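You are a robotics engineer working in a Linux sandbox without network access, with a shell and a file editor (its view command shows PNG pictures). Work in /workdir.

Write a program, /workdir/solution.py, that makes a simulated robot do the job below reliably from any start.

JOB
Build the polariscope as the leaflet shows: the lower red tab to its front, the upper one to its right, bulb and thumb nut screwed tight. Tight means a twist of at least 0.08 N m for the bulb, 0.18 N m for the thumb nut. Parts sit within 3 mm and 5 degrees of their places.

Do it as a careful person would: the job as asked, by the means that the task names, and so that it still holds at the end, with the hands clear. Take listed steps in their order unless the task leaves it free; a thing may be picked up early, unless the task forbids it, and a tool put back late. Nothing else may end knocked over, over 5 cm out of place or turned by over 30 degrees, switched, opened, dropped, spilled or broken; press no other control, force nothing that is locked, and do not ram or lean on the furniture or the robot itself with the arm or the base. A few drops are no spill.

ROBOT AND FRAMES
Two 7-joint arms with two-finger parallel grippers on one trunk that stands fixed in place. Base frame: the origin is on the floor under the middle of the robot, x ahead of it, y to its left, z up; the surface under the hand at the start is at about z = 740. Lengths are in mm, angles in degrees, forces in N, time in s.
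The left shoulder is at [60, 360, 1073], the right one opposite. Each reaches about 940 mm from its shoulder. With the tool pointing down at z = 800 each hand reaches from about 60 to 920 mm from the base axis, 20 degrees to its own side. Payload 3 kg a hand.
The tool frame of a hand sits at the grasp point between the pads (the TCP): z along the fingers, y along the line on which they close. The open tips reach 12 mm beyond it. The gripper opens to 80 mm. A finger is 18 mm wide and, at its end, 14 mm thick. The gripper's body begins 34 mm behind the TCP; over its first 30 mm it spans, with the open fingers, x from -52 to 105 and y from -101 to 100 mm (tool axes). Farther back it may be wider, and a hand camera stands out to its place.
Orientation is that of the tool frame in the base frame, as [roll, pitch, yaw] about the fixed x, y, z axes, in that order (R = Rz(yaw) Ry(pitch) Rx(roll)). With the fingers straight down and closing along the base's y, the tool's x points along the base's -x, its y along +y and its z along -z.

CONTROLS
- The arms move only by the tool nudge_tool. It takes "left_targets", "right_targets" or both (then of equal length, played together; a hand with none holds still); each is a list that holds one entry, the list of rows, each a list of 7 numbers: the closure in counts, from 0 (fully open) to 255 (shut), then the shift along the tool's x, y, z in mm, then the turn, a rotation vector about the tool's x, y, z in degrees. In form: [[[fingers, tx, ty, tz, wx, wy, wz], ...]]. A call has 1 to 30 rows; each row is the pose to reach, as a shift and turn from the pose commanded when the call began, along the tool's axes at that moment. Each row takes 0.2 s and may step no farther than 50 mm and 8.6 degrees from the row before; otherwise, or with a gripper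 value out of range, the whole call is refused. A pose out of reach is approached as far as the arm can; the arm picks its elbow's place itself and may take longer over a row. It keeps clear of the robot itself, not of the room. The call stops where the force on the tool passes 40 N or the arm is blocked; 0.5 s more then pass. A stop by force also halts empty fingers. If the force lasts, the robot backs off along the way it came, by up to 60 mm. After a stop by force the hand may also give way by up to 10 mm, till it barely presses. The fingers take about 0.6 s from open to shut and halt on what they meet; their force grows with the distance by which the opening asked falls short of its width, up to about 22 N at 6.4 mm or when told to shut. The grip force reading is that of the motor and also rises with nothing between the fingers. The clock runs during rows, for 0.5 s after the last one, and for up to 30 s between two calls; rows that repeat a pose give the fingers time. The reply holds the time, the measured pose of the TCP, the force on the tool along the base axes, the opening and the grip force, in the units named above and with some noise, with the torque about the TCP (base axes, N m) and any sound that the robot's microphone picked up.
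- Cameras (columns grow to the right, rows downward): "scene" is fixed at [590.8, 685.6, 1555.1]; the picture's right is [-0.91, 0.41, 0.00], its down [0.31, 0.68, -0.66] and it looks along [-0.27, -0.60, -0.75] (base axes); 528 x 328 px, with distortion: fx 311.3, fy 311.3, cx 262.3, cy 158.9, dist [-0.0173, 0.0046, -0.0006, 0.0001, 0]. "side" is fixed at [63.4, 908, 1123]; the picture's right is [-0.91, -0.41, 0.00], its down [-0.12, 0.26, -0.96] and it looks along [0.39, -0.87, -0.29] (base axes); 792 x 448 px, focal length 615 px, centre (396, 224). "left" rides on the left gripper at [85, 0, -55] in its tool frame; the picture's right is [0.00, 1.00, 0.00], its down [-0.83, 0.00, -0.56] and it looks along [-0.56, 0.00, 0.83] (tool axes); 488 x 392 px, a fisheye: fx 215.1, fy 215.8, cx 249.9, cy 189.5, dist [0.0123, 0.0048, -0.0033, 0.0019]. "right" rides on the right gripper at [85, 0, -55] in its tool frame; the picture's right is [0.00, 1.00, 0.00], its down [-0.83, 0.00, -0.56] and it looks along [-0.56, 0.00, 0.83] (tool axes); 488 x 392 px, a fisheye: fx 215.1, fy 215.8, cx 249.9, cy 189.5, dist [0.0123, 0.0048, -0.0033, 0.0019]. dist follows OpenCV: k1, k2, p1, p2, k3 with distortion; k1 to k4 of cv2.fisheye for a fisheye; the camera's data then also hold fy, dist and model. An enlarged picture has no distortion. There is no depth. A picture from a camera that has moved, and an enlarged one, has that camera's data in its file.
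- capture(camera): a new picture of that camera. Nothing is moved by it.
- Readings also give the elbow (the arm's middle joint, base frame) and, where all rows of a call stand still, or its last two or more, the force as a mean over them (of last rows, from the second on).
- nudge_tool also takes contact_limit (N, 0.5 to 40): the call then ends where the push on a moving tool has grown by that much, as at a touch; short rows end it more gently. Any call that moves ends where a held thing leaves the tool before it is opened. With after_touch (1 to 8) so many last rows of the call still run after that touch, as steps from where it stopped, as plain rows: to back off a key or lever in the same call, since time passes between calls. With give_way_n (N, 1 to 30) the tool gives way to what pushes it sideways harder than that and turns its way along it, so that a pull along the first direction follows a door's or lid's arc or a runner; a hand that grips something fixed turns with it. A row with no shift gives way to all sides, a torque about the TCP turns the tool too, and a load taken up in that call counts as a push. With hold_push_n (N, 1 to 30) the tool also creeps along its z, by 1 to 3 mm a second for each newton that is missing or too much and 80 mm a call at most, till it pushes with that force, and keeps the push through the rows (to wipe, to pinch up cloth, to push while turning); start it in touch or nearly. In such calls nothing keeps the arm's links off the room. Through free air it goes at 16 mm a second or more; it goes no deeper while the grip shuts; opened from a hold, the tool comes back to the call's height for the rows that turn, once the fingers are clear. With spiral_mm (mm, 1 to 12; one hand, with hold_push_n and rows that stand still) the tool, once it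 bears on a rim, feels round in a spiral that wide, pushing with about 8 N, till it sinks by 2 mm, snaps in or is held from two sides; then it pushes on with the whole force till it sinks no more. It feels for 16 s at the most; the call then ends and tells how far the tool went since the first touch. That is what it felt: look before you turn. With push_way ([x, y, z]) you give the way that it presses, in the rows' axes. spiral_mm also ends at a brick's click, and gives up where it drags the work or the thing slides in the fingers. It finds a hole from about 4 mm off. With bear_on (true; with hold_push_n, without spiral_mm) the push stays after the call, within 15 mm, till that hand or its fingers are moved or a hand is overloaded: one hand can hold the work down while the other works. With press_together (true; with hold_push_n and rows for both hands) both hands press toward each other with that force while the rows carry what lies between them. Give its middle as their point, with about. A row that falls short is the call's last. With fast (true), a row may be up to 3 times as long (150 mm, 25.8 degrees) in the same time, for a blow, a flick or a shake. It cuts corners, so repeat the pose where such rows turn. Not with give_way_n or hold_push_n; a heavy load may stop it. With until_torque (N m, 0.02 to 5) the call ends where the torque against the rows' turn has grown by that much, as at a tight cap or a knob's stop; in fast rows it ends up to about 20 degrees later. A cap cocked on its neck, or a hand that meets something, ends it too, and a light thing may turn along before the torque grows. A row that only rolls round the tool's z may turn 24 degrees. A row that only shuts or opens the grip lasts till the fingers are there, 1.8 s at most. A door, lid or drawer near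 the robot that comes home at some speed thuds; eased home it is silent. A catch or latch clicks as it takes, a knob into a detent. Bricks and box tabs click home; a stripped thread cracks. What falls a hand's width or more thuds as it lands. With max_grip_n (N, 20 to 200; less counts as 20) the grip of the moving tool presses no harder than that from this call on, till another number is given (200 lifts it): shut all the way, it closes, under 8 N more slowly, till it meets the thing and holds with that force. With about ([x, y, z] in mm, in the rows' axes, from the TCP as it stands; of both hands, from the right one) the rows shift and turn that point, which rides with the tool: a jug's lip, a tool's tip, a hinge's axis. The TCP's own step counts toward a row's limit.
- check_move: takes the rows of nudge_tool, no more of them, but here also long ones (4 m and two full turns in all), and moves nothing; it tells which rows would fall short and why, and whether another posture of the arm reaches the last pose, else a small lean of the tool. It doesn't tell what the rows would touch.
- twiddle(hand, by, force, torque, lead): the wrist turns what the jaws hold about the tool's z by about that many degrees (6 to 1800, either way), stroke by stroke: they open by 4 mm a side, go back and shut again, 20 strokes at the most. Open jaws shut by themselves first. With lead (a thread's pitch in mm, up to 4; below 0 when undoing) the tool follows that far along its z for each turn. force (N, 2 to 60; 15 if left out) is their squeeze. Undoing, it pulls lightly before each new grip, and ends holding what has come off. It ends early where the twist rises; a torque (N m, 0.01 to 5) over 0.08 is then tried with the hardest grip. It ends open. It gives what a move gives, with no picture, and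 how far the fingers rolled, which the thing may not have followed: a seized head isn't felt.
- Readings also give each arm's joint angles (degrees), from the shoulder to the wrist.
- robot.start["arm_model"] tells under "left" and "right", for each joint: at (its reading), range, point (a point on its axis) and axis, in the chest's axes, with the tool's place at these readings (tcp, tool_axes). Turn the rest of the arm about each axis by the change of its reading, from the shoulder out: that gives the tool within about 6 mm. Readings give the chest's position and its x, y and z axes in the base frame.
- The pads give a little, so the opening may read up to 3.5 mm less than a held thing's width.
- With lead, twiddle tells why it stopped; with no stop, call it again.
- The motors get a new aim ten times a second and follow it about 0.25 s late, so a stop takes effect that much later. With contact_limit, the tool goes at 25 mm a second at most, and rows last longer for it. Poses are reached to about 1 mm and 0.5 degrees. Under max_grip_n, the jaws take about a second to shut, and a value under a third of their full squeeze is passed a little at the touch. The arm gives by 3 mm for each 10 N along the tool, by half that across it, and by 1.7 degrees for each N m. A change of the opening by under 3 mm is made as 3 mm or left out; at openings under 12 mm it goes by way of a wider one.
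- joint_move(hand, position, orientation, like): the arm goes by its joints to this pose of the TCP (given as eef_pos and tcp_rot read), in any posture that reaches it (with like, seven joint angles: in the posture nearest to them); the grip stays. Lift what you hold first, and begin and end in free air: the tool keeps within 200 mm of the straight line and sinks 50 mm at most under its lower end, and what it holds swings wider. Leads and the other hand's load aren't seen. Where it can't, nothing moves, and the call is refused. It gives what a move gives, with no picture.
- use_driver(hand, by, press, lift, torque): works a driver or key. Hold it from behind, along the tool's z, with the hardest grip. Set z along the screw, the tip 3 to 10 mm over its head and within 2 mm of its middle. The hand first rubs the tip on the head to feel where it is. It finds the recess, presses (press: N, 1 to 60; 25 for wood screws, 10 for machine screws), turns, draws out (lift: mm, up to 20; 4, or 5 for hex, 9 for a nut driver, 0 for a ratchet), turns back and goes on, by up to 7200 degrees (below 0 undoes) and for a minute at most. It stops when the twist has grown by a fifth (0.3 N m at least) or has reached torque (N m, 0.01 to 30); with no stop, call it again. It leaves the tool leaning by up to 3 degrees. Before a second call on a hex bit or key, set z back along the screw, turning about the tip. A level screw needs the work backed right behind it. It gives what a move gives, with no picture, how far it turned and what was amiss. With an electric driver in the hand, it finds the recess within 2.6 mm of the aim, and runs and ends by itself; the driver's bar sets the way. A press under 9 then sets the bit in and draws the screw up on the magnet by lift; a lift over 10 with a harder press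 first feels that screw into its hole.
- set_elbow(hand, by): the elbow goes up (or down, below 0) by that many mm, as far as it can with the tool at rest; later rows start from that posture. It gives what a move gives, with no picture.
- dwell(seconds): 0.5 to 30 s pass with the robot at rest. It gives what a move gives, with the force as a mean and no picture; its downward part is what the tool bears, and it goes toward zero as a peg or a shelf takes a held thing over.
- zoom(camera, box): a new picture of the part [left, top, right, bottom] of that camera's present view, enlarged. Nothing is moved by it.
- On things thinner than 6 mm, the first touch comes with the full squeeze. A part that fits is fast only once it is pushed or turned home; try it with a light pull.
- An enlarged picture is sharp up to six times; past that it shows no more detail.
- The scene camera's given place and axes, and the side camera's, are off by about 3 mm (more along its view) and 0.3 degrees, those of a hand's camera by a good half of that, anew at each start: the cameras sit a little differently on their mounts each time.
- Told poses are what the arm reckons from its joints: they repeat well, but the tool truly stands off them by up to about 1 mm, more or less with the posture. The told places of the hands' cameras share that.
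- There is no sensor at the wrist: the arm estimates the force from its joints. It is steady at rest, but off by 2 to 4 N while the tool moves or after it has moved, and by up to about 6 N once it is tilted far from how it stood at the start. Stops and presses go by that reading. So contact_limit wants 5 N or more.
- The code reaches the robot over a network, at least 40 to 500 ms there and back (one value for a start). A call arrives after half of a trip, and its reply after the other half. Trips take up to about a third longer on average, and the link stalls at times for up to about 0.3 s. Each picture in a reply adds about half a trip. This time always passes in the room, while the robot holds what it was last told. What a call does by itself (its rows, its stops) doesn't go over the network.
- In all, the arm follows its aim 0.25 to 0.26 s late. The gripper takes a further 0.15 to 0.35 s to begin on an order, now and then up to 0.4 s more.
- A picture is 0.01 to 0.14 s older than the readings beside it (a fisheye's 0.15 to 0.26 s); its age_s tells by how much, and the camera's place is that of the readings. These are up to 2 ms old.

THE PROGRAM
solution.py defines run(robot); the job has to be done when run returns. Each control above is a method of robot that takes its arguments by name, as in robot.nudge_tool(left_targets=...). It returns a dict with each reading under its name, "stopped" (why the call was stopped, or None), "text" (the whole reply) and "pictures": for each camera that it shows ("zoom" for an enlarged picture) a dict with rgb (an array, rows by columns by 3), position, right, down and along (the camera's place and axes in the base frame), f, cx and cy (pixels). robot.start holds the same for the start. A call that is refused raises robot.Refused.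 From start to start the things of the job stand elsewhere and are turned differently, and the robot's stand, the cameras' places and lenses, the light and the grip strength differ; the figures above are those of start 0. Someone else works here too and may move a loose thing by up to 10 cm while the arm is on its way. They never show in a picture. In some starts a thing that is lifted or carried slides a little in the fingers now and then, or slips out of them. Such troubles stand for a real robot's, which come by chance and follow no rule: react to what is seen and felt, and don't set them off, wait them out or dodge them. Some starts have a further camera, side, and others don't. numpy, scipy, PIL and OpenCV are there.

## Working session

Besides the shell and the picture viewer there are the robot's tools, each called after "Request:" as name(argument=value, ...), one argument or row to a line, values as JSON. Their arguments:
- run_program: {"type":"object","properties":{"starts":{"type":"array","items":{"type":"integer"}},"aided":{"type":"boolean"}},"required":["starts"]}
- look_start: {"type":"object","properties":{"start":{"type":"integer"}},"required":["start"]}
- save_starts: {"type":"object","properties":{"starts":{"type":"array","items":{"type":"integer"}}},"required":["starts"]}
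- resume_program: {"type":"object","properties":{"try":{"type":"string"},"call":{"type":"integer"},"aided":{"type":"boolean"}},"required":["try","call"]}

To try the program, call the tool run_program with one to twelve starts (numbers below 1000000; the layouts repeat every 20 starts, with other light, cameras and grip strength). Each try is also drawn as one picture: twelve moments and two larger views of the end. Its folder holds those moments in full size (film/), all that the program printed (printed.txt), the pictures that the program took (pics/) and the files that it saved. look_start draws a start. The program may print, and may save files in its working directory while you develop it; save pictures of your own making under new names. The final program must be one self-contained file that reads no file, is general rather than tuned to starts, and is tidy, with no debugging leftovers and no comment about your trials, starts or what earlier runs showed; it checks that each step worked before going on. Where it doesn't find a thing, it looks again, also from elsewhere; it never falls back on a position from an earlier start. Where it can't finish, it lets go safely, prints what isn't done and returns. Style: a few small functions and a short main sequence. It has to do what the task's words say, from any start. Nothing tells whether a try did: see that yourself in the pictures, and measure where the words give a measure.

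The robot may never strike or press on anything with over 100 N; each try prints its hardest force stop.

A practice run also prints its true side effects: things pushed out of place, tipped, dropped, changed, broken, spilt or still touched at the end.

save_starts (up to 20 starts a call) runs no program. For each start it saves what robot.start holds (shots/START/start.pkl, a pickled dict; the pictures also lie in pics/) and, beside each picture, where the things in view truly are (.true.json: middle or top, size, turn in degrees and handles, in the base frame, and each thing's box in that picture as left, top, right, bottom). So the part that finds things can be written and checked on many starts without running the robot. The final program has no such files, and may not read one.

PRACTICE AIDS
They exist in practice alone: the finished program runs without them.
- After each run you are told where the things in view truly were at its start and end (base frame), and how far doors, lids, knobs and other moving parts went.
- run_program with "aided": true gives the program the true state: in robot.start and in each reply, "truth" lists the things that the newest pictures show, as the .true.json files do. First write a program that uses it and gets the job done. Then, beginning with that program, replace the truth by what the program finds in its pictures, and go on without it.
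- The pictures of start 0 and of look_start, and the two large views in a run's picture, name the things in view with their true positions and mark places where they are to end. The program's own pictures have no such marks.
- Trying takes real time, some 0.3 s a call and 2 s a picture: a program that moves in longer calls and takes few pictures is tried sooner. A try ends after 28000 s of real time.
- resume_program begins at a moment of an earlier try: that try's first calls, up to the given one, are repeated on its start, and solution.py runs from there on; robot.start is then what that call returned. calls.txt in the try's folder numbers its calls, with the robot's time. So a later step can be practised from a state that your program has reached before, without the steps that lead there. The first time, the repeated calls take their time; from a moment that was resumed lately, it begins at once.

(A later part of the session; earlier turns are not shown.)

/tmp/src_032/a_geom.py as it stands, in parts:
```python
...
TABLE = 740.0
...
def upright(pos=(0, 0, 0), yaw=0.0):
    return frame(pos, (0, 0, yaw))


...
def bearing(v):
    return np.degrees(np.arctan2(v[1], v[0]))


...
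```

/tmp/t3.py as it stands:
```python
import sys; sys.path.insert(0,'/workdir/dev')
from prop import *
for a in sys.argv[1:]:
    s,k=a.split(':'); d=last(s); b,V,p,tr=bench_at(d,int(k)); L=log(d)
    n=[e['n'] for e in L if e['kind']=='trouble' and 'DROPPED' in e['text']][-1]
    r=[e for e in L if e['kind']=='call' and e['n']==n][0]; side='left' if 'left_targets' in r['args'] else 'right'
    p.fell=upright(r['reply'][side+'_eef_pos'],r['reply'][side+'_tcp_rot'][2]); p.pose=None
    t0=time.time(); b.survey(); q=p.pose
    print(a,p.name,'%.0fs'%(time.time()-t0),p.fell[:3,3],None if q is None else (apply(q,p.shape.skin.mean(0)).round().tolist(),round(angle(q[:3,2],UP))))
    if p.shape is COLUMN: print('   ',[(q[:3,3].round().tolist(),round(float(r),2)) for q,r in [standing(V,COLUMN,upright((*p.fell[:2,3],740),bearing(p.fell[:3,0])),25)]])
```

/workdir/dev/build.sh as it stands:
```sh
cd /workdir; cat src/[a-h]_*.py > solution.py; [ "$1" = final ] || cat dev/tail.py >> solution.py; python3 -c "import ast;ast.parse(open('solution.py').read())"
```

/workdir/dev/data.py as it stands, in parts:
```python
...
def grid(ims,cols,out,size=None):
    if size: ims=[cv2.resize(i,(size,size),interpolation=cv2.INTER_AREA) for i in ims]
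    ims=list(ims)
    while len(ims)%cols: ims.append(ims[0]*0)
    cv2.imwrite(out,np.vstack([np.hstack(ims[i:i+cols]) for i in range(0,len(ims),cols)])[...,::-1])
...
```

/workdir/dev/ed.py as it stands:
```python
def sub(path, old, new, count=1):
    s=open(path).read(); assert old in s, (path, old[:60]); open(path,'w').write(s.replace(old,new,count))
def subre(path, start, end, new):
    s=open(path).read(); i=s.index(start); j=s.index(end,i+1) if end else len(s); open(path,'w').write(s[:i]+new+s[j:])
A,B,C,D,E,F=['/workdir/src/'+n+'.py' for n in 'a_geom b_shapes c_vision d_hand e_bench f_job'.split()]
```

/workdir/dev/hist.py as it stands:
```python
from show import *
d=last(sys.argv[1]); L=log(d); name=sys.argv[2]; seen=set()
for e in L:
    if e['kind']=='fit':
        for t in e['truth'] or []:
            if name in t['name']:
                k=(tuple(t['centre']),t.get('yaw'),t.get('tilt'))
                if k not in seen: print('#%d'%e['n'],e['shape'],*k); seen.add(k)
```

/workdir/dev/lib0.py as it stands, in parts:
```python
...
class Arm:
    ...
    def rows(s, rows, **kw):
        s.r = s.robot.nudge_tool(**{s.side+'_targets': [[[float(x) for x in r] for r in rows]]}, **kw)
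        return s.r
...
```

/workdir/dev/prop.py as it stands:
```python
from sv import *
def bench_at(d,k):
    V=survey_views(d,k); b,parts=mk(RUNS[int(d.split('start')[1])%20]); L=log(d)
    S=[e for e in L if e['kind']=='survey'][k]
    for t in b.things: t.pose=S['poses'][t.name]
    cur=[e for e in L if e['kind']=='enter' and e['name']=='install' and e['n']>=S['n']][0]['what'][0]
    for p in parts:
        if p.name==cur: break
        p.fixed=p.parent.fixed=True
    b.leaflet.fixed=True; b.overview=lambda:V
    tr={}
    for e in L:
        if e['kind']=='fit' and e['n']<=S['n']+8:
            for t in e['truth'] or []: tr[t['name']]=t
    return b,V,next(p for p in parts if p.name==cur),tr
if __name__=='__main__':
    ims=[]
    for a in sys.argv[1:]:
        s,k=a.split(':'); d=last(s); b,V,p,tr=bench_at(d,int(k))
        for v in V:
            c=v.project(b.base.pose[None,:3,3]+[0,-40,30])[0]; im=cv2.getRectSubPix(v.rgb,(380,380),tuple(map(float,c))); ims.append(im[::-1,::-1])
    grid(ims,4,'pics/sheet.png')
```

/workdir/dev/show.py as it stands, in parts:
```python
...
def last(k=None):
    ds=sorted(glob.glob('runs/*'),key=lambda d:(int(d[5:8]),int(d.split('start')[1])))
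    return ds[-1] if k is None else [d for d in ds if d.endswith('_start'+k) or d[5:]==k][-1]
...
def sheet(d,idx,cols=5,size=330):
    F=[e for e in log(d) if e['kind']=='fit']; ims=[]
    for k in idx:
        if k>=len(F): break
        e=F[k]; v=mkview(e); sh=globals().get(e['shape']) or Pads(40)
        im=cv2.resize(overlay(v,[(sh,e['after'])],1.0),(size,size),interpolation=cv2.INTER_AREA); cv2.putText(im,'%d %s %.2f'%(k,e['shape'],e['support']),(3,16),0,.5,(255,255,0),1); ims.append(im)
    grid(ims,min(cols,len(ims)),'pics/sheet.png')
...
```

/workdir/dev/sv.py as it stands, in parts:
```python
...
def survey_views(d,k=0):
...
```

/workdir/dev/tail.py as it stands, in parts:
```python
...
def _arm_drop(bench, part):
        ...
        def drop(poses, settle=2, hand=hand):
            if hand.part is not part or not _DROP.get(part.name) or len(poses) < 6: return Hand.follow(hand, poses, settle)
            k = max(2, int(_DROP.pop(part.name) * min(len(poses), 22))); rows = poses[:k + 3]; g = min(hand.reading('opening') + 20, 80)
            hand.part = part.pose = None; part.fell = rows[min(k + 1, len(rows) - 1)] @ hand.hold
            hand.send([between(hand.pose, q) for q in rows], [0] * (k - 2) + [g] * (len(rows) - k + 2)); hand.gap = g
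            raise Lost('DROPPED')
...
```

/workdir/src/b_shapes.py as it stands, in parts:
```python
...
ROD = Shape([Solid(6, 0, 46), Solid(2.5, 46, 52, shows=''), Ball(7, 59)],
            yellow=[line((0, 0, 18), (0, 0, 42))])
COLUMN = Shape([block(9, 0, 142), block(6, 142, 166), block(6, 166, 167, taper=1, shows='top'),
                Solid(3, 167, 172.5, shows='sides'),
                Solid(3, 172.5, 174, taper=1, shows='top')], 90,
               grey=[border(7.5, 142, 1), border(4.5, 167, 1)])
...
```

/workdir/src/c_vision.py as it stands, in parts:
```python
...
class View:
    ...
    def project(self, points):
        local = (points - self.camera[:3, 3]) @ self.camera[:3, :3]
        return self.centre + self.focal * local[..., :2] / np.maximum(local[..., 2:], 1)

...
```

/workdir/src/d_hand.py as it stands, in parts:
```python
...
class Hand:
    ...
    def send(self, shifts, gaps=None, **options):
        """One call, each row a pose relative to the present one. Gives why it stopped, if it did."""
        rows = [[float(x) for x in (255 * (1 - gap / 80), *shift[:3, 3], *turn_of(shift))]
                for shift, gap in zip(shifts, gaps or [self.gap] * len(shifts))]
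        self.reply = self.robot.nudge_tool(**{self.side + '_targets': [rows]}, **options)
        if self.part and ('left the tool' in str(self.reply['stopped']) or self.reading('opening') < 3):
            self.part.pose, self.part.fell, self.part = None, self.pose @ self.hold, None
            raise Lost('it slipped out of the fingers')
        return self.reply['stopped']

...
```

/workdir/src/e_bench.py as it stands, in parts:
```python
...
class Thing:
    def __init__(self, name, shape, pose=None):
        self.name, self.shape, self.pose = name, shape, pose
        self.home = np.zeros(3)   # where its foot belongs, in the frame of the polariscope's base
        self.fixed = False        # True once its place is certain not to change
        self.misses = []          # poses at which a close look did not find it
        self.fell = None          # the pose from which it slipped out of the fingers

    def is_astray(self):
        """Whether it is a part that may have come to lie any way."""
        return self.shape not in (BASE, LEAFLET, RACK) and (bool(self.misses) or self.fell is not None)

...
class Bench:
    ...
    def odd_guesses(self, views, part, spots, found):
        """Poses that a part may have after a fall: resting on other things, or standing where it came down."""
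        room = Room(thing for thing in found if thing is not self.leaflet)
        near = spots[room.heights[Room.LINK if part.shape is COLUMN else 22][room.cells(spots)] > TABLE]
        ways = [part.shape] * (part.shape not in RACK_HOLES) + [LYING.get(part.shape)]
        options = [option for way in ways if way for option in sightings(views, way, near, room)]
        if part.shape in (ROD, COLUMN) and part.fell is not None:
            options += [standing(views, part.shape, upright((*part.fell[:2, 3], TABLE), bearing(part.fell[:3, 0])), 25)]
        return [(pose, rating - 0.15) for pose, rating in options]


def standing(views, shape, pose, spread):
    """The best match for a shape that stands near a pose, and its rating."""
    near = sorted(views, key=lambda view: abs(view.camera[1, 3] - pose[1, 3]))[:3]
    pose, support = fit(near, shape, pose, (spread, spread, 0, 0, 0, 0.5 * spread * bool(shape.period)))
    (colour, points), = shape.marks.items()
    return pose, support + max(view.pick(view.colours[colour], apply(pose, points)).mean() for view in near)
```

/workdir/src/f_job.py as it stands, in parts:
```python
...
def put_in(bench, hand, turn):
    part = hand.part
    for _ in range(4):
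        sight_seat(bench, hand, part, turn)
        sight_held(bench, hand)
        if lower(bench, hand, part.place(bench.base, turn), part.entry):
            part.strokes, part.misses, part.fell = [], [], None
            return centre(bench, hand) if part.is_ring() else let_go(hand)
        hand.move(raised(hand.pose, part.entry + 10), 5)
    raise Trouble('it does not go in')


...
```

```bash
cd /workdir && python3 - <<'EOF'
import sys; sys.path.insert(0,'/workdir/dev')
from ed import *
sub(D,"            self.part.pose, self.part.fell, self.part = None, self.pose @ self.hold, None\n",
"            self.part.trail = list(np.linspace(self.part.pose, self.pose @ self.hold, 4))\n            self.part.pose, self.part = None, None\n")
sub(E,"        self.fell = None          # the pose from which it slipped out of the fingers\n","        self.trail = []           # poses along the way on which it slipped out of the fingers\n")
sub(E,"(bool(self.misses) or self.fell is not None)","bool(self.misses or self.trail)")
sub(E,'''        if part.shape in (ROD, COLUMN) and part.fell is not None:
            options += [standing(views, part.shape, upright((*part.fell[:2, 3], TABLE), bearing(part.fell[:3, 0])), 25)]
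''','''        if part.shape in (ROD, COLUMN):
            options += [standing(views, part.shape, upright((*pose[:2, 3], TABLE), bearing(pose[:3, 0])), 25)
                        for pose in part.trail]
''')
sub(F,"part.strokes, part.misses, part.fell = [], [], None","part.strokes, part.misses, part.trail = [], [], []")
sub('/workdir/dev/tail.py',"hand.part = part.pose = None; part.fell = rows[min(k + 1, len(rows) - 1)] @ hand.hold\n","part.trail = list(np.linspace(part.pose, rows[-1] @ hand.hold, 4)); hand.part = part.pose = None\n")
sub('/tmp/t3.py',"p.fell=upright(r['reply'][side+'_eef_pos'],r['reply'][side+'_tcp_rot'][2]); p.pose=None","p.fell=upright(r['reply'][side+'_eef_pos'],r['reply'][side+'_tcp_rot'][2]); p.trail=list(np.linspace([e for e in L if e['kind']=='survey'][0]['poses'][p.name],p.fell,4)); p.pose=None")
EOF
python3 /tmp/t3.py 47:3 47:4 47:5 43:5 | grep -v "^   "; timeout 500 python3 dev/svall.py '03[13]*'
```

```text
47:3 column 12s [725.9  18.3 955.5] ([687.0, -99.0, 827.0], 0)
47:4 column 13s [725.9  18.3 955.5] ([686.0, -99.0, 827.0], 0)
47:5 column 11s [725.9  18.3 955.5] ([687.0, -100.0, 827.0], 0)
43:5 column 12s [ 615.2 -159.1  957.1] ([525.0, -205.0, 776.0], 70)
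031_start1 17s leaflet 1.55/1.36
031_start20 18s leaflet 1.56/1.41
031_start22 17s leaflet 1.56/1.37
031_start26 18s leaflet 1.53/1.34
031_start27 17s leaflet 1.47/1.33 | column 1.47/1.23
031_start30 16s leaflet 1.52/1.40
031_start37 16s leaflet 1.58/1.36 | bulb 1.53/1.33
031_start39 18s leaflet 1.59/1.38
033_start42 16s leaflet 1.57/1.37
033_start43 16s leaflet 1.56/1.40 | bulb 1.53/1.29
033_start46 17s leaflet 1.52/1.33
033_start47 17s leaflet 1.46/1.30
033_start48 17s leaflet 1.59/1.35
033_start51 16s leaflet 1.55/1.45
```

```bash
cd /workdir && sh dev/build.sh
```

```text
(no output)
```

Request:
run_program(
  starts=[42,43,46,47,52,55,57,58],
  aided=true,
)

```text
start 42: the program ran to its end; ended at 354 s after 115 calls; force stops 0; side effects: none; picture: runs/034_start42/film.png
truly, at the start (base frame, mm): lamp housing middle [653.0, 8.0, 771.0], turned -174.0 degrees; diffuser ring middle [435.0, 276.0, 749.0], turned 65.0 degrees; polarising filter middle [594.0, 299.0, 749.0], turned 65.0 degrees; stage ring middle [613.0, 126.0, 746.0], turned 96.0 degrees; conoscope rod middle [624.0, -289.0, 779.0], turned -87.0 degrees; square column middle [617.0, -164.0, 833.0], turned -87.0 degrees; filter arm middle [620.0, 403.0, 753.0], turned -78.0 degrees; polarising filter middle [363.0, 109.0, 749.0], turned -82.0 degrees; magnifier ring middle [352.0, -27.0, 746.0], turned 84.0 degrees; bulb middle [452.0, -143.0, 753.0], turned -101.0 degrees; thumb nut middle [549.0, -268.0, 748.0], turned -155.0 degrees; parts rack middle [620.0, -229.0, 750.0], turned -87.0 degrees; leaflet middle [811.0, -63.0, 873.0], turned -93.0 degrees; polariscope base middle [520.0, -30.0, 775.0], turned -90.0 degrees; wipe box middle [860.0, -550.0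, 770.0], turned -94.0 degrees
truly, at the end (base frame, mm): lamp housing middle [626.0, 35.0, 769.0], turned 5.0 degrees; diffuser ring middle [435.0, 276.0, 749.0], turned 65.0 degrees; polarising filter middle [594.0, 299.0, 749.0], turned 65.0 degrees; stage ring middle [613.0, 126.0, 746.0], turned 96.0 degrees; conoscope rod middle [624.0, -289.0, 779.0], turned -87.0 degrees; square column middle [617.0, -164.0, 833.0], turned -87.0 degrees; filter arm middle [620.0, 403.0, 753.0], turned -78.0 degrees; polarising filter middle [363.0, 109.0, 749.0], turned -82.0 degrees; magnifier ring middle [352.0, -27.0, 746.0], turned 84.0 degrees; bulb middle [494.0, -30.0, 801.0], turned -51.0 degrees; thumb nut middle [549.0, -268.0, 748.0], turned -155.0 degrees; parts rack middle [620.0, -229.0, 750.0], turned -87.0 degrees
{'lamp housing': 0.7, 'lower filter': 0.65, 'upper filter': 0.49, 'filter arm': 0.45}
lamp housing: the lamp housing is not where it was
lamp housing: DROPPED
lamp housing: no hand has room to take the lamp housing
lamp housing: no hand has room to take the lamp housing
lamp housing: no hand has room to take the lamp housing
lamp housing: no hand has room to take the lamp housing
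lamp housing: no hand has room to take the lamp housing
Not done: lamp housing, diffuser, lower filter, stage, rod, column, filter arm, thumb nut, upper filter, magnifier

start 43: the program ran to its end; ended at 653 s after 238 calls; force stops 0; side effects: none; picture: runs/034_start43/film.png
truly, at the start (base frame, mm): lamp housing middle [712.0, 78.0, 771.0], turned -90.0 degrees; diffuser ring middle [686.0, 215.0, 749.0], turned -24.0 degrees; polarising filter middle [644.0, -11.0, 749.0], turned 173.0 degrees; stage ring middle [443.0, 200.0, 746.0], turned 118.0 degrees; conoscope rod middle [596.0, -425.0, 779.0], turned -74.0 degrees; square column middle [560.0, -305.0, 833.0], turned -74.0 degrees; filter arm middle [342.0, 196.0, 753.0], turned -160.0 degrees; polarising filter middle [539.0, 30.0, 749.0], turned -58.0 degrees; magnifier ring middle [397.0, -419.0, 746.0], turned 168.0 degrees; bulb middle [579.0, -368.0, 772.0], turned -74.0 degrees; thumb nut middle [458.0, -492.0, 748.0], turned -70.0 degrees; parts rack middle [579.0, -368.0, 750.0], turned -74.0 degrees; polariscope base middle [520.0, -130.0, 775.0], turned -90.0 degrees; leaflet middle [799.0, -220.0, 873.0], turned -89.0 degrees; sample bag middle [842.0, 265.0, 750.0], turned -96.0 degrees
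truly, at the end (base frame, mm): lamp housing middle [495.0, -130.0, 805.0], turned -105.0 degrees; diffuser ring middle [494.0, -130.0, 839.0], turned -53.0 degrees; polarising filter middle [644.0, -11.0, 749.0], turned 173.0 degrees; stage ring middle [496.0, -130.0, 860.0], turned 88.0 degrees; conoscope rod middle [512.0, -301.0, 758.0], turned -52.0 degrees; square column middle [560.0, -306.0, 833.0], turned -73.0 degrees; filter arm middle [342.0, 196.0, 753.0], turned -160.0 degrees; polarising filter middle [488.0, -130.0, 851.0], turned -90.0 degrees; magnifier ring middle [397.0, -419.0, 746.0], turned 168.0 degrees; bulb middle [495.0, -130.0, 801.0], turned 116.0 degrees; thumb nut middle [458.0, -492.0, 748.0], turned -70.0 degrees; parts rack middle [579.0, -368.0, 750.0], turned -73.0 degrees; polariscope base middle [520.0, -130.0, 775.0], turned -90.0 degrees
{'column': 0.43, 'lower filter': 0.59, 'rod': 0.57, 'bulb': 0.65}
bulb: DROPPED
lower filter: DROPPED
rod: DROPPED
rod: no hand has room to take the rod
rod: the left arm did not get there (out of reach)
rod: the left arm did not get there (out of reach)
rod: the left arm did not get there (out of reach)
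rod: the left arm did not get there (out of reach)
rod: the left arm did not get there (out of reach)
Not done: rod, column, filter arm, thumb nut, upper filter, magnifier

start 46: the program ran to its end; ended at 502 s after 148 calls; force stops 0; side effects: none; picture: runs/034_start46/film.png
truly, at the start (base frame, mm): lamp housing middle [660.0, 167.0, 771.0], turned -17.0 degrees; diffuser ring middle [669.0, 258.0, 749.0], turned -161.0 degrees; polarising filter middle [508.0, 163.0, 749.0], turned -108.0 degrees; stage ring middle [550.0, 306.0, 746.0], turned -87.0 degrees; conoscope rod middle [601.0, -224.0, 779.0], turned -103.0 degrees; square column middle [629.0, -102.0, 833.0], turned -103.0 degrees; filter arm middle [702.0, 360.0, 753.0], turned 74.0 degrees; polarising filter middle [417.0, -39.0, 749.0], turned -141.0 degrees; magnifier ring middle [734.0, -253.0, 746.0], turned -28.0 degrees; bulb middle [614.0, -166.0, 772.0], turned -103.0 degrees; thumb nut middle [483.0, -360.0, 748.0], turned 137.0 degrees; parts rack middle [614.0, -166.0, 750.0], turned -103.0 degrees; polariscope base middle [620.0, 20.0, 775.0], turned -90.0 degrees; leaflet middle [856.0, 67.0, 873.0], turned -90.0 degrees
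truly, at the end (base frame, mm): lamp housing middle [638.0, 214.0, 775.0], turned 87.0 degrees; diffuser ring middle [671.0, 262.0, 749.0], turned -162.0 degrees; polarising filter middle [508.0, 163.0, 749.0], turned -108.0 degrees; stage ring middle [550.0, 306.0, 746.0], turned -87.0 degrees; conoscope rod middle [601.0, -224.0, 779.0], turned -103.0 degrees; square column middle [629.0, -102.0, 833.0], turned -103.0 degrees; filter arm middle [702.0, 360.0, 753.0], turned 74.0 degrees; polarising filter middle [417.0, -39.0, 749.0], turned -141.0 degrees; magnifier ring middle [734.0, -253.0, 746.0], turned -28.0 degrees; bulb middle [595.0, 20.0, 801.0], turned 5.0 degrees; thumb nut middle [483.0, -360.0, 748.0], turned 137.0 degrees
{'upper filter': 0.3, 'thumb nut': 0.71, 'lamp housing': 0.64, 'rod': 0.27}
lamp housing: the lamp housing is not where it was
lamp housing: DROPPED
lamp housing: the lamp housing is not where it was
lamp housing: the lamp housing is not where it was
lamp housing: the lamp housing is not where it was
lamp housing: the lamp housing is not where it was
lamp housing: the lamp housing is not where it was
Not done: lamp housing, diffuser, lower filter, stage, rod, column, filter arm, thumb nut, upper filter, magnifier

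start 47: the program ran to its end; ended at 435 s after 134 calls; force stops 0; side effects: ps tube on the floor; picture: runs/034_start47/film.png
truly, at the start (base frame, mm): lamp housing middle [439.0, -50.0, 771.0], turned -48.0 degrees; diffuser ring middle [679.0, 177.0, 749.0], turned 159.0 degrees; polarising filter middle [447.0, 180.0, 749.0], turned -164.0 degrees; stage ring middle [438.0, 356.0, 746.0], turned -101.0 degrees; conoscope rod middle [698.0, -267.0, 779.0], turned -79.0 degrees; square column middle [675.0, -144.0, 833.0], turned -79.0 degrees; filter arm middle [659.0, 454.0, 753.0], turned 58.0 degrees; polarising filter middle [516.0, -191.0, 749.0], turned 142.0 degrees; magnifier ring middle [675.0, -401.0, 746.0], turned 43.0 degrees; bulb middle [687.0, -208.0, 772.0], turned -79.0 degrees; thumb nut middle [512.0, -354.0, 748.0], turned 1.0 degrees; polariscope base middle [620.0, 20.0, 775.0], turned -90.0 degrees; leaflet middle [879.0, 6.0, 873.0], turned -84.0 degrees; parts rack middle [687.0, -208.0, 750.0], turned -79.0 degrees
truly, at the end (base frame, mm): lamp housing middle [925.0, -292.0, 29.0], turned 141.0 degrees; diffuser ring middle [679.0, 177.0, 749.0], turned 159.0 degrees; polarising filter middle [447.0, 180.0, 749.0], turned -164.0 degrees; stage ring middle [438.0, 356.0, 746.0], turned -101.0 degrees; conoscope rod middle [698.0, -267.0, 779.0], turned -79.0 degrees; square column middle [675.0, -144.0, 833.0], turned -79.0 degrees; filter arm middle [659.0, 454.0, 753.0], turned 58.0 degrees; polarising filter middle [516.0, -191.0, 749.0], turned 142.0 degrees; magnifier ring middle [675.0, -401.0, 746.0], turned 43.0 degrees; bulb middle [595.0, 20.0, 801.0], turned -176.0 degrees; thumb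 nut middle [512.0, -354.0, 748.0], turned 1.0 degrees
{'column': 0.47, 'diffuser': 0.49, 'lamp housing': 0.59, 'magnifier': 0.48}
lamp housing: DROPPED
lamp housing: it is not in sight
lamp housing: it is not in sight
lamp housing: it is not in sight
lamp housing: it is not in sight
lamp housing: it is not in sight
lamp housing: it is not in sight
Not done: lamp housing, diffuser, lower filter, stage, rod, column, filter arm, thumb nut, upper filter, magnifier

start 52: the program ran to its end; ended at 1060 s after 419 calls; force stops 0; side effects: none; picture: runs/034_start52/film.png
truly, at the start (base frame, mm): lamp housing middle [639.0, 162.0, 771.0], turned -110.0 degrees; diffuser ring middle [665.0, 273.0, 749.0], turned -95.0 degrees; polarising filter middle [530.0, 158.0, 749.0], turned -133.0 degrees; stage ring middle [390.0, 215.0, 746.0], turned 171.0 degrees; conoscope rod middle [579.0, -214.0, 779.0], turned -94.0 degrees; square column middle [588.0, -90.0, 833.0], turned -94.0 degrees; filter arm middle [536.0, 322.0, 753.0], turned 135.0 degrees; polarising filter middle [757.0, -196.0, 749.0], turned 169.0 degrees; magnifier ring middle [489.0, -387.0, 746.0], turned -180.0 degrees; bulb middle [583.0, -154.0, 772.0], turned -94.0 degrees; thumb nut middle [520.0, -291.0, 748.0], turned 112.0 degrees; parts rack middle [583.0, -154.0, 750.0], turned -94.0 degrees; polariscope base middle [570.0, 20.0, 775.0], turned -90.0 degrees; leaflet middle [849.0, 85.0, 873.0], turned -84.0 degrees
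truly, at the end (base frame, mm): lamp housing middle [545.0, 20.0, 805.0], turned 41.0 degrees; diffuser ring middle [544.0, 20.0, 839.0], turned -125.0 degrees; polarising filter middle [543.0, 15.0, 936.0], turned 0.0 degrees; stage ring middle [545.0, 21.0, 861.0], turned 170.0 degrees; conoscope rod middle [506.0, -22.0, 807.0], turned -103.0 degrees; square column middle [613.0, 20.0, 861.0], turned -91.0 degrees; filter arm middle [570.0, 20.0, 928.0], turned -90.0 degrees; polarising filter middle [538.0, 20.0, 852.0], turned -90.0 degrees; magnifier ring middle [544.0, 21.0, 945.0], turned -135.0 degrees; bulb middle [544.0, 21.0, 801.0], turned 19.0 degrees; thumb nut middle [612.0, 20.0, 950.0], turned -64.0 degrees
{'rod': 0.21, 'lamp housing': 0.54, 'upper filter': 0.25, 'lower filter': 0.53}
lamp housing: DROPPED
lamp housing: it lies the other way round
lower filter: DROPPED
rod: DROPPED
rod: it lies the other way round
rod: it lies the other way round
upper filter: DROPPED
upper filter: it slipped out of the fingers

start 55: the program ran to its end; ended at 1119 s after 438 calls; force stops 1, the hardest at 40 N; side effects: none; picture: runs/034_start55/film.png
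truly, at the start (base frame, mm): lamp housing middle [516.0, 166.0, 771.0], turned -20.0 degrees; diffuser ring middle [525.0, 273.0, 749.0], turned 29.0 degrees; polarising filter middle [322.0, 75.0, 749.0], turned -24.0 degrees; stage ring middle [326.0, 234.0, 746.0], turned 162.0 degrees; conoscope rod middle [514.0, -271.0, 779.0], turned -95.0 degrees; square column middle [525.0, -147.0, 833.0], turned -95.0 degrees; filter arm middle [400.0, 395.0, 753.0], turned -173.0 degrees; polarising filter middle [300.0, -319.0, 749.0], turned 179.0 degrees; magnifier ring middle [546.0, -409.0, 746.0], turned 127.0 degrees; bulb middle [451.0, -88.0, 753.0], turned 105.0 degrees; thumb nut middle [295.0, -93.0, 748.0], turned -136.0 degrees; parts rack middle [520.0, -211.0, 750.0], turned -95.0 degrees; leaflet middle [721.0, 68.0, 873.0], turned -86.0 degrees; polariscope base middle [470.0, 20.0, 775.0], turned -90.0 degrees; wipe box middle [810.0, -500.0, 770.0], turned -94.0 degrees; sample bag middle [792.0, 415.0, 750.0], turned -96.0 degrees
truly, at the end (base frame, mm): lamp housing middle [445.0, 20.0, 805.0], turned 10.0 degrees; diffuser ring middle [445.0, 20.0, 839.0], turned -1.0 degrees; polarising filter middle [444.0, 13.0, 935.0], turned 0.0 degrees; stage ring middle [445.0, 20.0, 860.0], turned -145.0 degrees; conoscope rod middle [407.0, -23.0, 807.0], turned -75.0 degrees; square column middle [514.0, 20.0, 861.0], turned -90.0 degrees; filter arm middle [470.0, 19.0, 928.0], turned -90.0 degrees; polarising filter middle [438.0, 20.0, 851.0], turned -90.0 degrees; magnifier ring middle [443.0, 19.0, 945.0], turned 172.0 degrees; bulb middle [445.0, 19.0, 801.0], turned 90.0 degrees; thumb nut middle [513.0, 20.0, 951.0], turned 32.0 degrees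; parts rack middle [520.0, -211.0, 750.0], turned -95.0 degrees
{'filter arm': 0.52, 'lower filter': 0.86, 'thumb nut': 0.31, 'stage': 0.9}
bulb: no hand has room to take the bulb
lower filter: DROPPED
stage: DROPPED
filter arm: DROPPED
thumb nut: DROPPED
upper filter: the upper filter is not where it was
upper filter: it lies the other way round
upper filter: the filter arm is not where it was

start 57: the program ran to its end; ended at 597 s after 224 calls; force stops 0; side effects: none; picture: runs/034_start57/film.png
truly, at the start (base frame, mm): lamp housing middle [601.0, 116.0, 771.0], turned -150.0 degrees; diffuser ring middle [471.0, 131.0, 749.0], turned 154.0 degrees; polarising filter middle [365.0, 186.0, 749.0], turned -174.0 degrees; stage ring middle [630.0, 237.0, 746.0], turned -88.0 degrees; conoscope rod middle [559.0, -300.0, 779.0], turned -82.0 degrees; square column middle [541.0, -176.0, 833.0], turned -82.0 degrees; filter arm middle [491.0, 273.0, 753.0], turned 122.0 degrees; polarising filter middle [379.0, -189.0, 749.0], turned 17.0 degrees; magnifier ring middle [374.0, -444.0, 746.0], turned -5.0 degrees; bulb middle [550.0, -241.0, 772.0], turned -82.0 degrees; thumb nut middle [470.0, -412.0, 748.0], turned -37.0 degrees; polariscope base middle [520.0, -30.0, 775.0], turned -90.0 degrees; leaflet middle [812.0, -4.0, 873.0], turned -95.0 degrees; parts rack middle [550.0, -241.0, 750.0], turned -82.0 degrees; sample bag middle [842.0, 365.0, 750.0], turned -96.0 degrees
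truly, at the end (base frame, mm): lamp housing middle [495.0, -30.0, 805.0], turned 96.0 degrees; diffuser ring middle [494.0, -30.0, 839.0], turned 139.0 degrees; polarising filter middle [365.0, 186.0, 749.0], turned -174.0 degrees; stage ring middle [532.0, -38.0, 803.0], turned -85.0 degrees; conoscope rod middle [559.0, -300.0, 779.0], turned -82.0 degrees; square column middle [541.0, -176.0, 833.0], turned -82.0 degrees; filter arm middle [491.0, 273.0, 753.0], turned 122.0 degrees; polarising filter middle [488.0, -29.0, 851.0], turned -90.0 degrees; magnifier ring middle [374.0, -444.0, 746.0], turned -5.0 degrees; bulb middle [495.0, -30.0, 801.0], turned -11.0 degrees; thumb nut middle [470.0, -412.0, 748.0], turned -37.0 degrees; parts rack middle [550.0, -241.0, 750.0], turned -82.0 degrees
{'magnifier': 0.83, 'rod': 0.24, 'stage': 0.86, 'lamp housing': 0.22}
lamp housing: DROPPED
stage: the fingers shut to 0.0 mm on the stage
stage: DROPPED
stage: it is not in sight
stage: it is not in sight
stage: it is not in sight
stage: it is not in sight
stage: it is not in sight
Not done: stage, rod, column, filter arm, thumb nut, upper filter, magnifier

start 58: the program ran to its end; ended at 757 s after 252 calls; force stops 0; side effects: none; picture: runs/034_start58/film.png
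truly, at the start (base frame, mm): lamp housing middle [558.0, 142.0, 771.0], turned -166.0 degrees; diffuser ring middle [359.0, -52.0, 749.0], turned 68.0 degrees; polarising filter middle [367.0, 103.0, 749.0], turned -92.0 degrees; stage ring middle [458.0, 285.0, 746.0], turned 150.0 degrees; conoscope rod middle [550.0, -260.0, 779.0], turned -90.0 degrees; square column middle [550.0, -135.0, 833.0], turned -90.0 degrees; filter arm middle [435.0, 427.0, 753.0], turned -7.0 degrees; polarising filter middle [673.0, -334.0, 749.0], turned -77.0 degrees; magnifier ring middle [442.0, -135.0, 746.0], turned -89.0 degrees; bulb middle [651.0, 1.0, 753.0], turned -96.0 degrees; thumb nut middle [381.0, -173.0, 748.0], turned -83.0 degrees; parts rack middle [550.0, -200.0, 750.0], turned -90.0 degrees; leaflet middle [804.0, 2.0, 873.0], turned -94.0 degrees; polariscope base middle [520.0, 20.0, 775.0], turned -90.0 degrees; sample bag middle [842.0, 415.0, 750.0], turned -96.0 degrees; wipe box middle [860.0, -500.0, 770.0], turned -94.0 degrees
truly, at the end (base frame, mm): lamp housing middle [494.0, 20.0, 805.0], turned -105.0 degrees; diffuser ring middle [493.0, 20.0, 839.0], turned 68.0 degrees; polarising filter middle [487.0, 19.0, 851.0], turned -91.0 degrees; stage ring middle [493.0, 20.0, 861.0], turned 120.0 degrees; conoscope rod middle [457.0, -24.0, 807.0], turned -75.0 degrees; square column middle [542.0, -21.0, 783.0], turned -94.0 degrees; filter arm middle [435.0, 427.0, 753.0], turned -7.0 degrees; polarising filter middle [673.0, -334.0, 749.0], turned -77.0 degrees; magnifier ring middle [442.0, -135.0, 746.0], turned -89.0 degrees; bulb middle [494.0, 19.0, 801.0], turned 58.0 degrees; thumb nut middle [381.0, -173.0, 748.0], turned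 -83.0 degrees; parts rack middle [550.0, -201.0, 750.0], turned -90.0 degrees
{'upper filter': 0.89, 'magnifier': 0.51, 'column': 0.45, 'thumb nut': 0.79}
column: DROPPED
column: it is not in sight
column: the column is not where it was
column: the column is not where it was
column: the column is not where it was
column: the column is not where it was
column: the column is not where it was
Not done: column, filter arm, thumb nut, upper filter, magnifier
```

```bash
cd /workdir && python3 dev/show.py t 42 55 200 | cut -c1-150; python3 dev/hist.py 42 housing; python3 dev/show.py t 46 50 200 | cut -c1-150;  python3 dev/hist.py 46 housing
```

```text
runs/034_start42
#57 t153 screw bulb
   #70 l 24 {'until_torque': 0.17} [494.4, -29.8, 814.9] F [0.6, 0.0, 0.2] Tz 0.05 o 24.9 stopped in row 12 (left hand): the torque grew by the amount
   #74 l 24 {'until_torque': 0.17} [495.1, -30.1, 814.8] F [0.5, -1.4, -0.3] Tz 0.1 o 24.9 stopped in row 3 (left hand): the torque grew by the amount
   #78 l 24 {'until_torque': 0.17} [495.0, -30.2, 814.5] F [0.0, -0.2, -0.3] Tz 0.0 o 24.9 stopped in row 3 (left hand): the torque grew by the amount
  f14 #81 BULB s0.92 d[-0.7  0.4  0.3] r[ 0.3  0.  -0. ] err[ 0.3  0.2 -0.2]
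#81 t215 install lamp housing
  f15 #86 HOUSING s0.07 d[-0.8 -1.4 -0. ] r[ 0. -0.  0.] err[-24.1  53.8  -0. ]
  TROUBLE the lamp housing is not where it was
#96 t259 install lamp housing
  f19 #98 HOUSING s0.85 d[-0.  0. -0.] r[ 0.  0. -0.] err[-0.2  0.  -1. ]
  TROUBLE DROPPED
#114 t326 install lamp housing
#114 t326 set_aside lamp housing
  TROUBLE no hand has room to take the lamp housing
#114 t326 install lamp housing
#114 t326 set_aside lamp housing
  TROUBLE no hand has room to take the lamp housing
#114 t326 install lamp housing
#114 t326 set_aside lamp housing
  TROUBLE no hand has room to take the lamp housing
#114 t326 install lamp housing
#114 t326 set_aside lamp housing
  TROUBLE no hand has room to take the lamp housing
#114 t326 install lamp housing
#114 t326 set_aside lamp housing
  TROUBLE no hand has room to take the lamp housing
#3 pads (653.0, 8.0, 771.0) -174.0 0
#86 HOUSING (676.0, -49.0, 771.0) -174.0 0
runs/034_start46
   #54 r 22 {'until_torque': 0.17} [594.4, 19.9, 814.2] F [-0.5, 1.2, -0.8] Tz -0.04 o 25.5 stopped in row 3 (right hand): the torque grew by the amou
   #58 r 22 {'until_torque': 0.17} [594.7, 20.4, 814.1] F [0.5, 0.6, 0.2] Tz -0.03 o 25.5 stopped in row 3 (right hand): the torque grew by the amount
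  f12 #61 BULB s0.93 d[ 0.3 -0.2  0.4] r[-0.  -0.2 -0. ] err[-0.1  0.1 -0.5]
#61 t162 install lamp housing
  f13 #64 HOUSING s0.01 d[-3.1  1.  -0. ] r[-0. -0.  0.] err[ 54.2 -17.9  -0. ]
  TROUBLE the lamp housing is not where it was
#74 t194 install lamp housing
  f17 #77 HOUSING s0.87 d[ 0. -0. -0.] r[-0.  0. -0.] err[-0.7  0.5 -1. ]
  TROUBLE DROPPED
#92 t260 install lamp housing
  f28 #95 HOUSING s0.16 d[ 0.  -0.2 -0.3] r[0.3 0.3 0. ] err[-12.4  -0.8  67.8]
  TROUBLE the lamp housing is not where it was
#105 t310 install lamp housing
  f37 #108 HOUSING s0.26 d[-0.8 -0.4  1.5] r[-0.5  2.1 -0. ] err[19.4 26.3 46. ]
  TROUBLE the lamp housing is not where it was
#118 t362 install lamp housing
  f45 #121 HOUSING s0.28 d[-0.2 -0.6  1. ] r[ 0.2  1.1 -0. ] err[16.9 28.2 45.8]
  TROUBLE the lamp housing is not where it was
#131 t415 install lamp housing
  f53 #134 HOUSING s0.28 d[-0.1 -0.6  1. ] r[0.2 1.2 0. ] err[17.  28.  45.7]
  TROUBLE the lamp housing is not where it was
#144 t466 install lamp housing
  f58 #147 HOUSING s0.18 d[-0.   0.   0.1] r[-0.   0.1  0. ] err[-21.8  25.   28.1]
  TROUBLE the lamp housing is not where it was
#3 pads (660.0, 167.0, 771.0) -17.0 0
#64 HOUSING (601.0, 186.0, 771.0) -17.0 0
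#95 HOUSING (638.0, 214.0, 775.0) 87.0 109
```

```bash
cd /workdir && cat > /tmp/t5.py <<'EOF'
import sys; sys.path.insert(0,'/workdir/dev')
from sv import *
ims=[]
for a in sys.argv[1:]:
    s,k,x,y=a.split(':'); d=last(s); V=survey_views(d,int(k)); P=np.array([[float(x),float(y),760]])
    V=sorted(V,key=lambda v:abs(v.camera[1,3]-float(y)))[:2]
    for v in V:
        c=v.project(P)[0]; im=cv2.getRectSubPix(cv2.copyMakeBorder(v.rgb,200,200,200,200,0),(250,250),tuple(map(float,c+200))); ims.append(cv2.resize(im[::-1,::-1],(380,380),interpolation=cv2.INTER_CUBIC))
grid(ims,4,'pics/sheet.png')
EOF
python3 /tmp/t5.py 42:-1:626:35 43:-1:512:-301 46:-1:638:214 57:-1:532:-38 58:-1:542:-21; python3 dev/show.py t 43 185 300 | cut -c1-150; python3 dev/hist.py 43 rod;python3 dev/hist.py 57 stage; python3 dev/hist.py 58 column
```

```text
runs/034_start43
  f69 #190 FILTER s0.83 d[-0.1 -0.1 -0.1] r[-0. -0. -0.] err[-0.5 -0.6 -0.7]
#190 t516 install stage
  f70 #192 STAGE s0.81 d[ 0.5  1.5 -0.6] r[-0.  0. -0.] err[-0.2 -0.2 -0.6]
  f71 #198 FILTER s0.81 d[-0.2  0.1 -0.5] r[-0.1 -0.   0. ] err[-0.7 -0.5 -0.5]
  f74 #199 STAGE s0.90 d[ 0.  -0.   0.1] r[-0.1  0.  -0. ] err[-0.4 -0.5 -0.1]
  f79 #206 STAGE s0.90 d[ 0.9  0.5 -0.1] r[ 0.1  0.2 -0. ] err[-1.1 -0.1 -0.7]
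  f80 #208 FILTER s0.73 d[0.6 0.3 0. ] r[0.  0.  0.1] err[-0.1 -0.2 -0.5]
#208 t554 install rod
  f81 #212 ROD s0.95 d[-0.4  2.4 -0.5] r[ 0. -0. -0.] err[ 0.9  0.3 -0.5]
  TROUBLE DROPPED
#227 t603 install rod
#227 t603 set_aside rod
  f86 #229 ROD s0.74 d[0. 0. 0.] r[0. 0. 0.] err[-29.1  -9.1   9. ]
  TROUBLE no hand has room to take the rod
#229 t622 install rod
#229 t622 set_aside rod
  TROUBLE the left arm did not get there (out of reach)
#232 t636 install rod
#232 t636 set_aside rod
  TROUBLE the left arm did not get there (out of reach)
#233 t638 install rod
#233 t638 set_aside rod
  TROUBLE the left arm did not get there (out of reach)
#234 t641 install rod
#234 t641 set_aside rod
  TROUBLE the left arm did not get there (out of reach)
#235 t643 install rod
#235 t643 set_aside rod
  TROUBLE the left arm did not get there (out of reach)
#3 pads (596.0, -425.0, 779.0) -74.0 0
#38 RACK (596.0, -426.0, 779.0) -73.0 0
#48 BULB (631.0, -461.0, 779.0) -73.0 0
#229 ROD (512.0, -301.0, 758.0) -52.0 68
#3 pads (630.0, 237.0, 746.0) -88.0 0
#165 STAGE (630.0, 145.0, 746.0) -93.0 0
#3 pads (550.0, -135.0, 833.0) -90.0 0
#201 COLUMN (542.0, -21.0, 783.0) -94.0 90
```

View /workdir/pics/sheet.png

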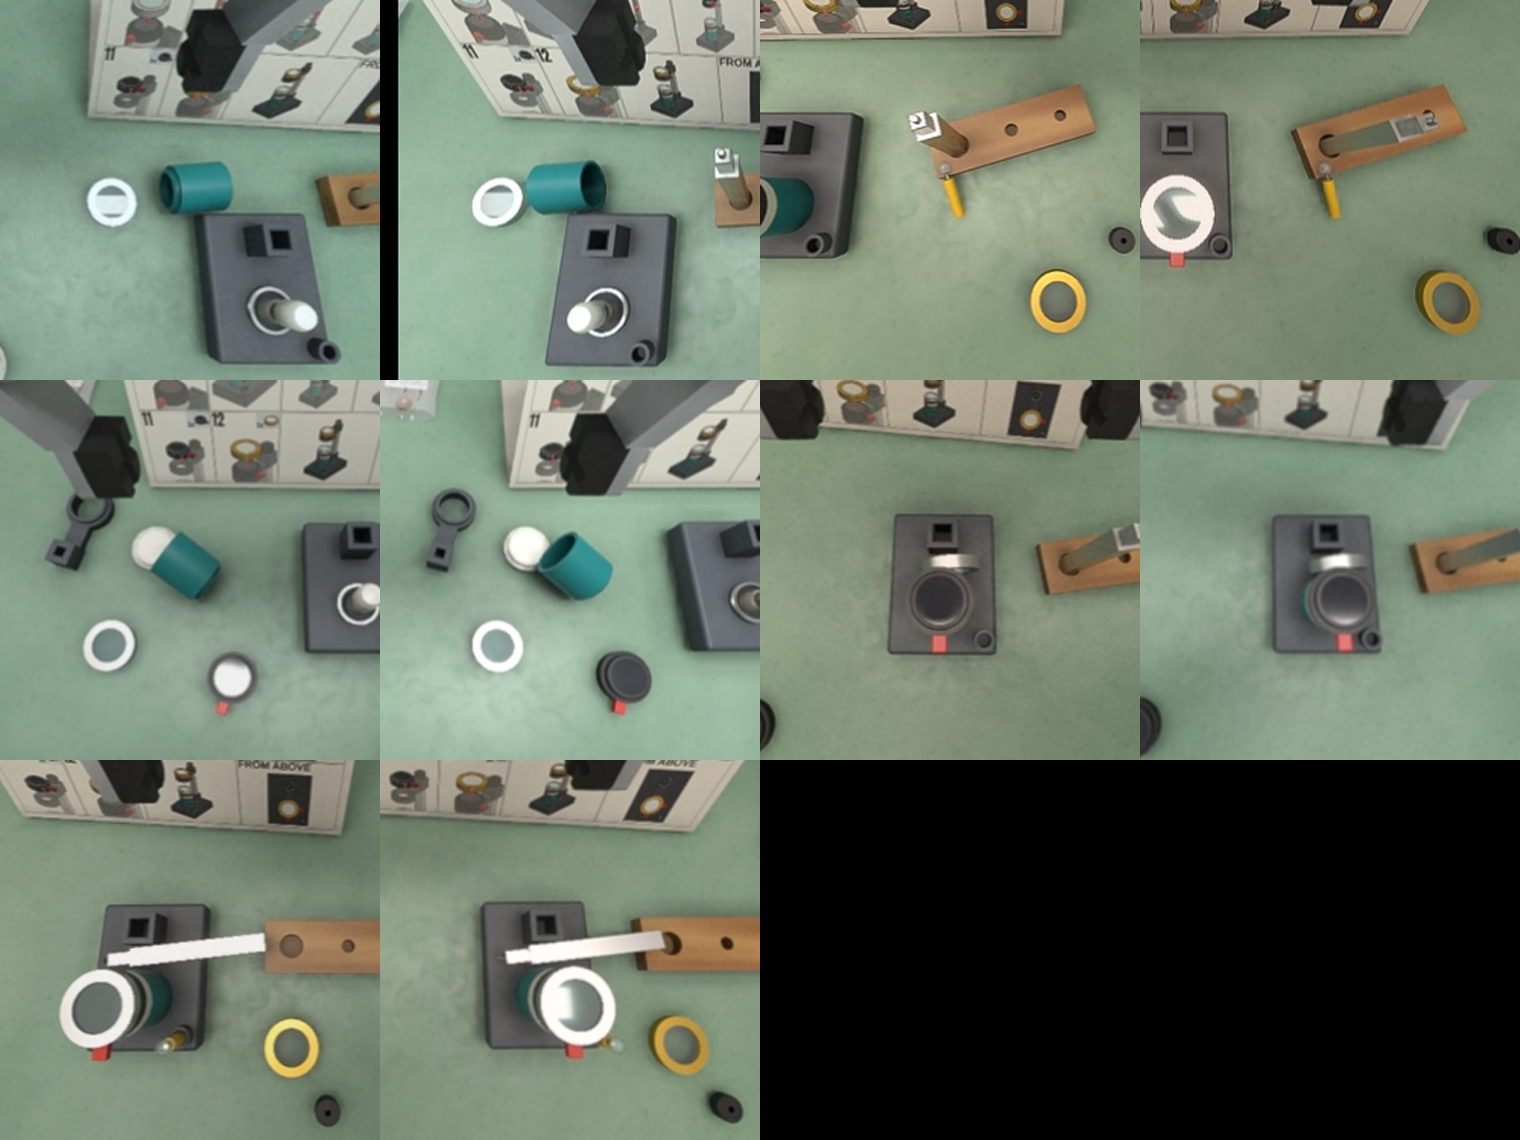

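```bash
cd /workdir && python3 dev/show.py t 55 0 45 | cut -c1-170;  python3 dev/show.py t 55 300 440 | grep -v until_torque | cut -c1-190; python3 dev/show.py c 43 226 236 | cut -c1-190
```

```text
runs/034_start55
  f0 #3 pads s0.97 d[ 0.5 -2.2  1.5] r[-0. -0.  0.] err[-320.4  380.   301.5]
  f1 #6 pads s0.95 d[-0.4 -1.3 -2.9] r[ 0.  0. -0.] 
  f2 #18 BASE s0.84 d[ 0.5  0.9 -1.1] r[-0.   0.  -0.2] err[ 0.3 -0.1 -1.1]
#18 t55 install bulb
#18 t55 set_aside bulb
  f3 #21 BULB s0.77 d[ 0.9 -0.4 -0.8] r[1.1 0.  0. ] err[-51.3  -5.6  -0.8]
  f4 #33 BULB s0.83 d[-6.1 -6.3 -0.4] r[0.2 0.  0. ] err[-0.1  0.1 -0.8]
  TROUBLE no hand has room to take the bulb
#33 t93 install bulb
  f5 #37 BULB s0.85 d[0.6 0.4 0.5] r[-0.2 -0.1 -0. ] err[ 0.5  0.4 -0.3]
#42 t115 pass_over left
runs/034_start55
  f124 #302 NUT s0.65 d[ 0.  -0.1 -0.1] r[-0.  -0.1 -0. ] err[ 0.7 -0.7  0.4]
  f128 #308 ARM s0.68 d[-0.5  0.2 -0.8] r[-0.  -0.1 -0.2] err[-0.5  0.6  2.2]
  f133 #309 NUT s0.84 d[ 0.5 -0.3  4.5] r[ 0.2 -0.  -0. ] err[ 0.2 -0.  -1.1]
#314 t789 screw thumb nut
  f136 #337 NUT s0.68 d[ 0.3 -0.3  0.9] r[-1.7  0.   0. ] err[ 0.2 -1.1 -0.6]
#337 t860 install upper filter
  f137 #339 FILTER s0.34 d[ 0.5 -2.5 -0.8] r[-0.1  0.1  1. ] err[ 6.4 10.3 -0.8]
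  TROUBLE the upper filter is not where it was
#349 t886 install upper filter
  f145 #352 FILTER s0.80 d[ 0. -0. -0.] r[ 0. -0. -0.] err[ 5.9 11.2 16.7]
  TROUBLE it lies the other way round
#352 t904 install upper filter
#352 t904 turn_over upper filter
  f149 #354 FILTER s0.81 d[ 0. -0.  0.] r[-0.  0.  0.] err[ 6.  11.2 16.4]
#358 t920 pass_over left
  f154 #362 FILTER s0.69 d[-0.2  2.3 -0.6] r[ 0.2  0.2 -1.1] err[-4.  16.8 40.8]
#370 t952 put_away right
  f158 #379 FILTER s0.76 d[ 0.  0. -0.] r[-0.  0. -0.] err[-0.5 -0.8 -1.4]
  f163 #385 ARM s0.35 d[-1.  -0.2  0.2] r[-0.  -0.   0.1] err[-1.5  0.4  2.2]
  TROUBLE the filter arm is not where it was
#385 t988 put_away right
#400 t1024 install upper filter
  f164 #402 FILTER s0.82 d[ 1.5  0.2 -1.4] r[ 0.  -0.1  0.1] err[-0.6 -0.7 -1.4]
  f172 #408 ARM s0.50 d[ 0.  -0.5 -2.1] r[-0.1  0.   0.5] err[-0.5  0.  -0.1]
  f175 #409 FILTER s0.70 d[-0.2  0.4 -0.5] r[ 0.3 -0.   0.2] err[-0.6  0.1 -0.8]
  f180 #417 FILTER s0.75 d[-0.6 -0.1 -1.3] r[ 1.9 -0.1  0.1] err[-0.4  0.2 -0.7]
#417 t1071 install magnifier
  f181 #420 MAGNIFIER s0.93 d[ 1.2  0.2 -1.4] r[-0.   0.1  0. ] err[-0.9  0.  -1.4]
  f182 #426 FILTER s0.53 d[-0.6 -0.5 -2.1] r[0. 0. 0.] err[-1.  -0.3  0.9]
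  f184 #427 MAGNIFIER s0.94 d[ 0.1  0.  -0.5] r[-0.2  0.3  0. ] err[-0.3 -0.8 -0.9]
  f190 #435 MAGNIFIER s0.88 d[-1.6 -0.1 -0.1] r[-0.3 -0.4  0. ] err[-0.2  0.4 -1.4]
  f191 #437 FILTER s0.57 d[ 0.   0.3 -0.5] r[-0.   0.1  2.1] err[-1.  -0.   0.3]
runs/034_start43
   #226 r 13  [578.9, -380.3, 1060.4] F [-0.7, 2.0, 1.9] Tz 0.18 o 79.9 
#227 t603 install rod
#227 t603 set_aside rod
   #228 r 18  [476.6, -267.1, 813.0] F [-1.4, 2.8, 0.5] Tz -0.02 o 26.7 
  f86 #229 ROD s0.74 d[0. 0. 0.] r[0. 0. 0.] err[-29.1  -9.1   9. ]
  TROUBLE no hand has room to take the rod
#229 t622 install rod
#229 t622 set_aside rod
   #230 r 15  [400.0, -449.6, 1039.8] F [0.2, 2.0, -0.2] Tz 0.18 o 26.7 
   #231 l 24  [480.8, -209.3, 896.4] F [-1.0, -1.0, 0.5] Tz 0.09 o 27.4 
   #232 l 9  [485.4, -276.7, 894.6] F [-0.8, 0.2, 0.5] Tz 0.17 o 27.4 
  TROUBLE the left arm did not get there (out of reach)
#232 t636 install rod
#232 t636 set_aside rod
   #233 l 8  [485.8, -277.8, 893.2] F [-2.0, 0.0, 1.2] Tz 0.21 o 27.4 
  TROUBLE the left arm did not get there (out of reach)
#233 t638 install rod
#233 t638 set_aside rod
   #234 l 8  [485.8, -277.6, 892.9] F [-1.9, -0.1, 1.3] Tz 0.23 o 27.4 
  TROUBLE the left arm did not get there (out of reach)
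#234 t641 install rod
#234 t641 set_aside rod
   #235 l 8  [485.8, -277.6, 892.9] F [-2.0, 0.0, 1.2] Tz 0.22 o 27.4 
  TROUBLE the left arm did not get there (out of reach)
#235 t643 install rod
#235 t643 set_aside rod
   #236 l 8  [485.8, -277.6, 892.9] F [-2.0, 0.0, 1.3] Tz 0.22 o 27.4 
  TROUBLE the left arm did not get there (out of reach)
```

```bash
cd /workdir && python3 dev/show.py t 55 45 300 | grep -v "until_torque\|^  f" | cut -c1-250; python3 dev/show.py s 55 163 172 182 191 128 137
```

```text
runs/034_start55
#65 t168 screw bulb
#88 t227 install lamp housing
#107 t268 install diffuser
#124 t301 install lower filter
  TROUBLE DROPPED
#143 t351 install lower filter
#143 t351 set_aside lower filter
#174 t444 install stage
  TROUBLE DROPPED
#191 t481 install stage
#210 t530 install rod
#227 t565 install column
#244 t599 install filter arm
  TROUBLE DROPPED
#264 t650 install filter arm
#281 t708 install thumb nut
  TROUBLE DROPPED
#298 t747 install thumb nut
```

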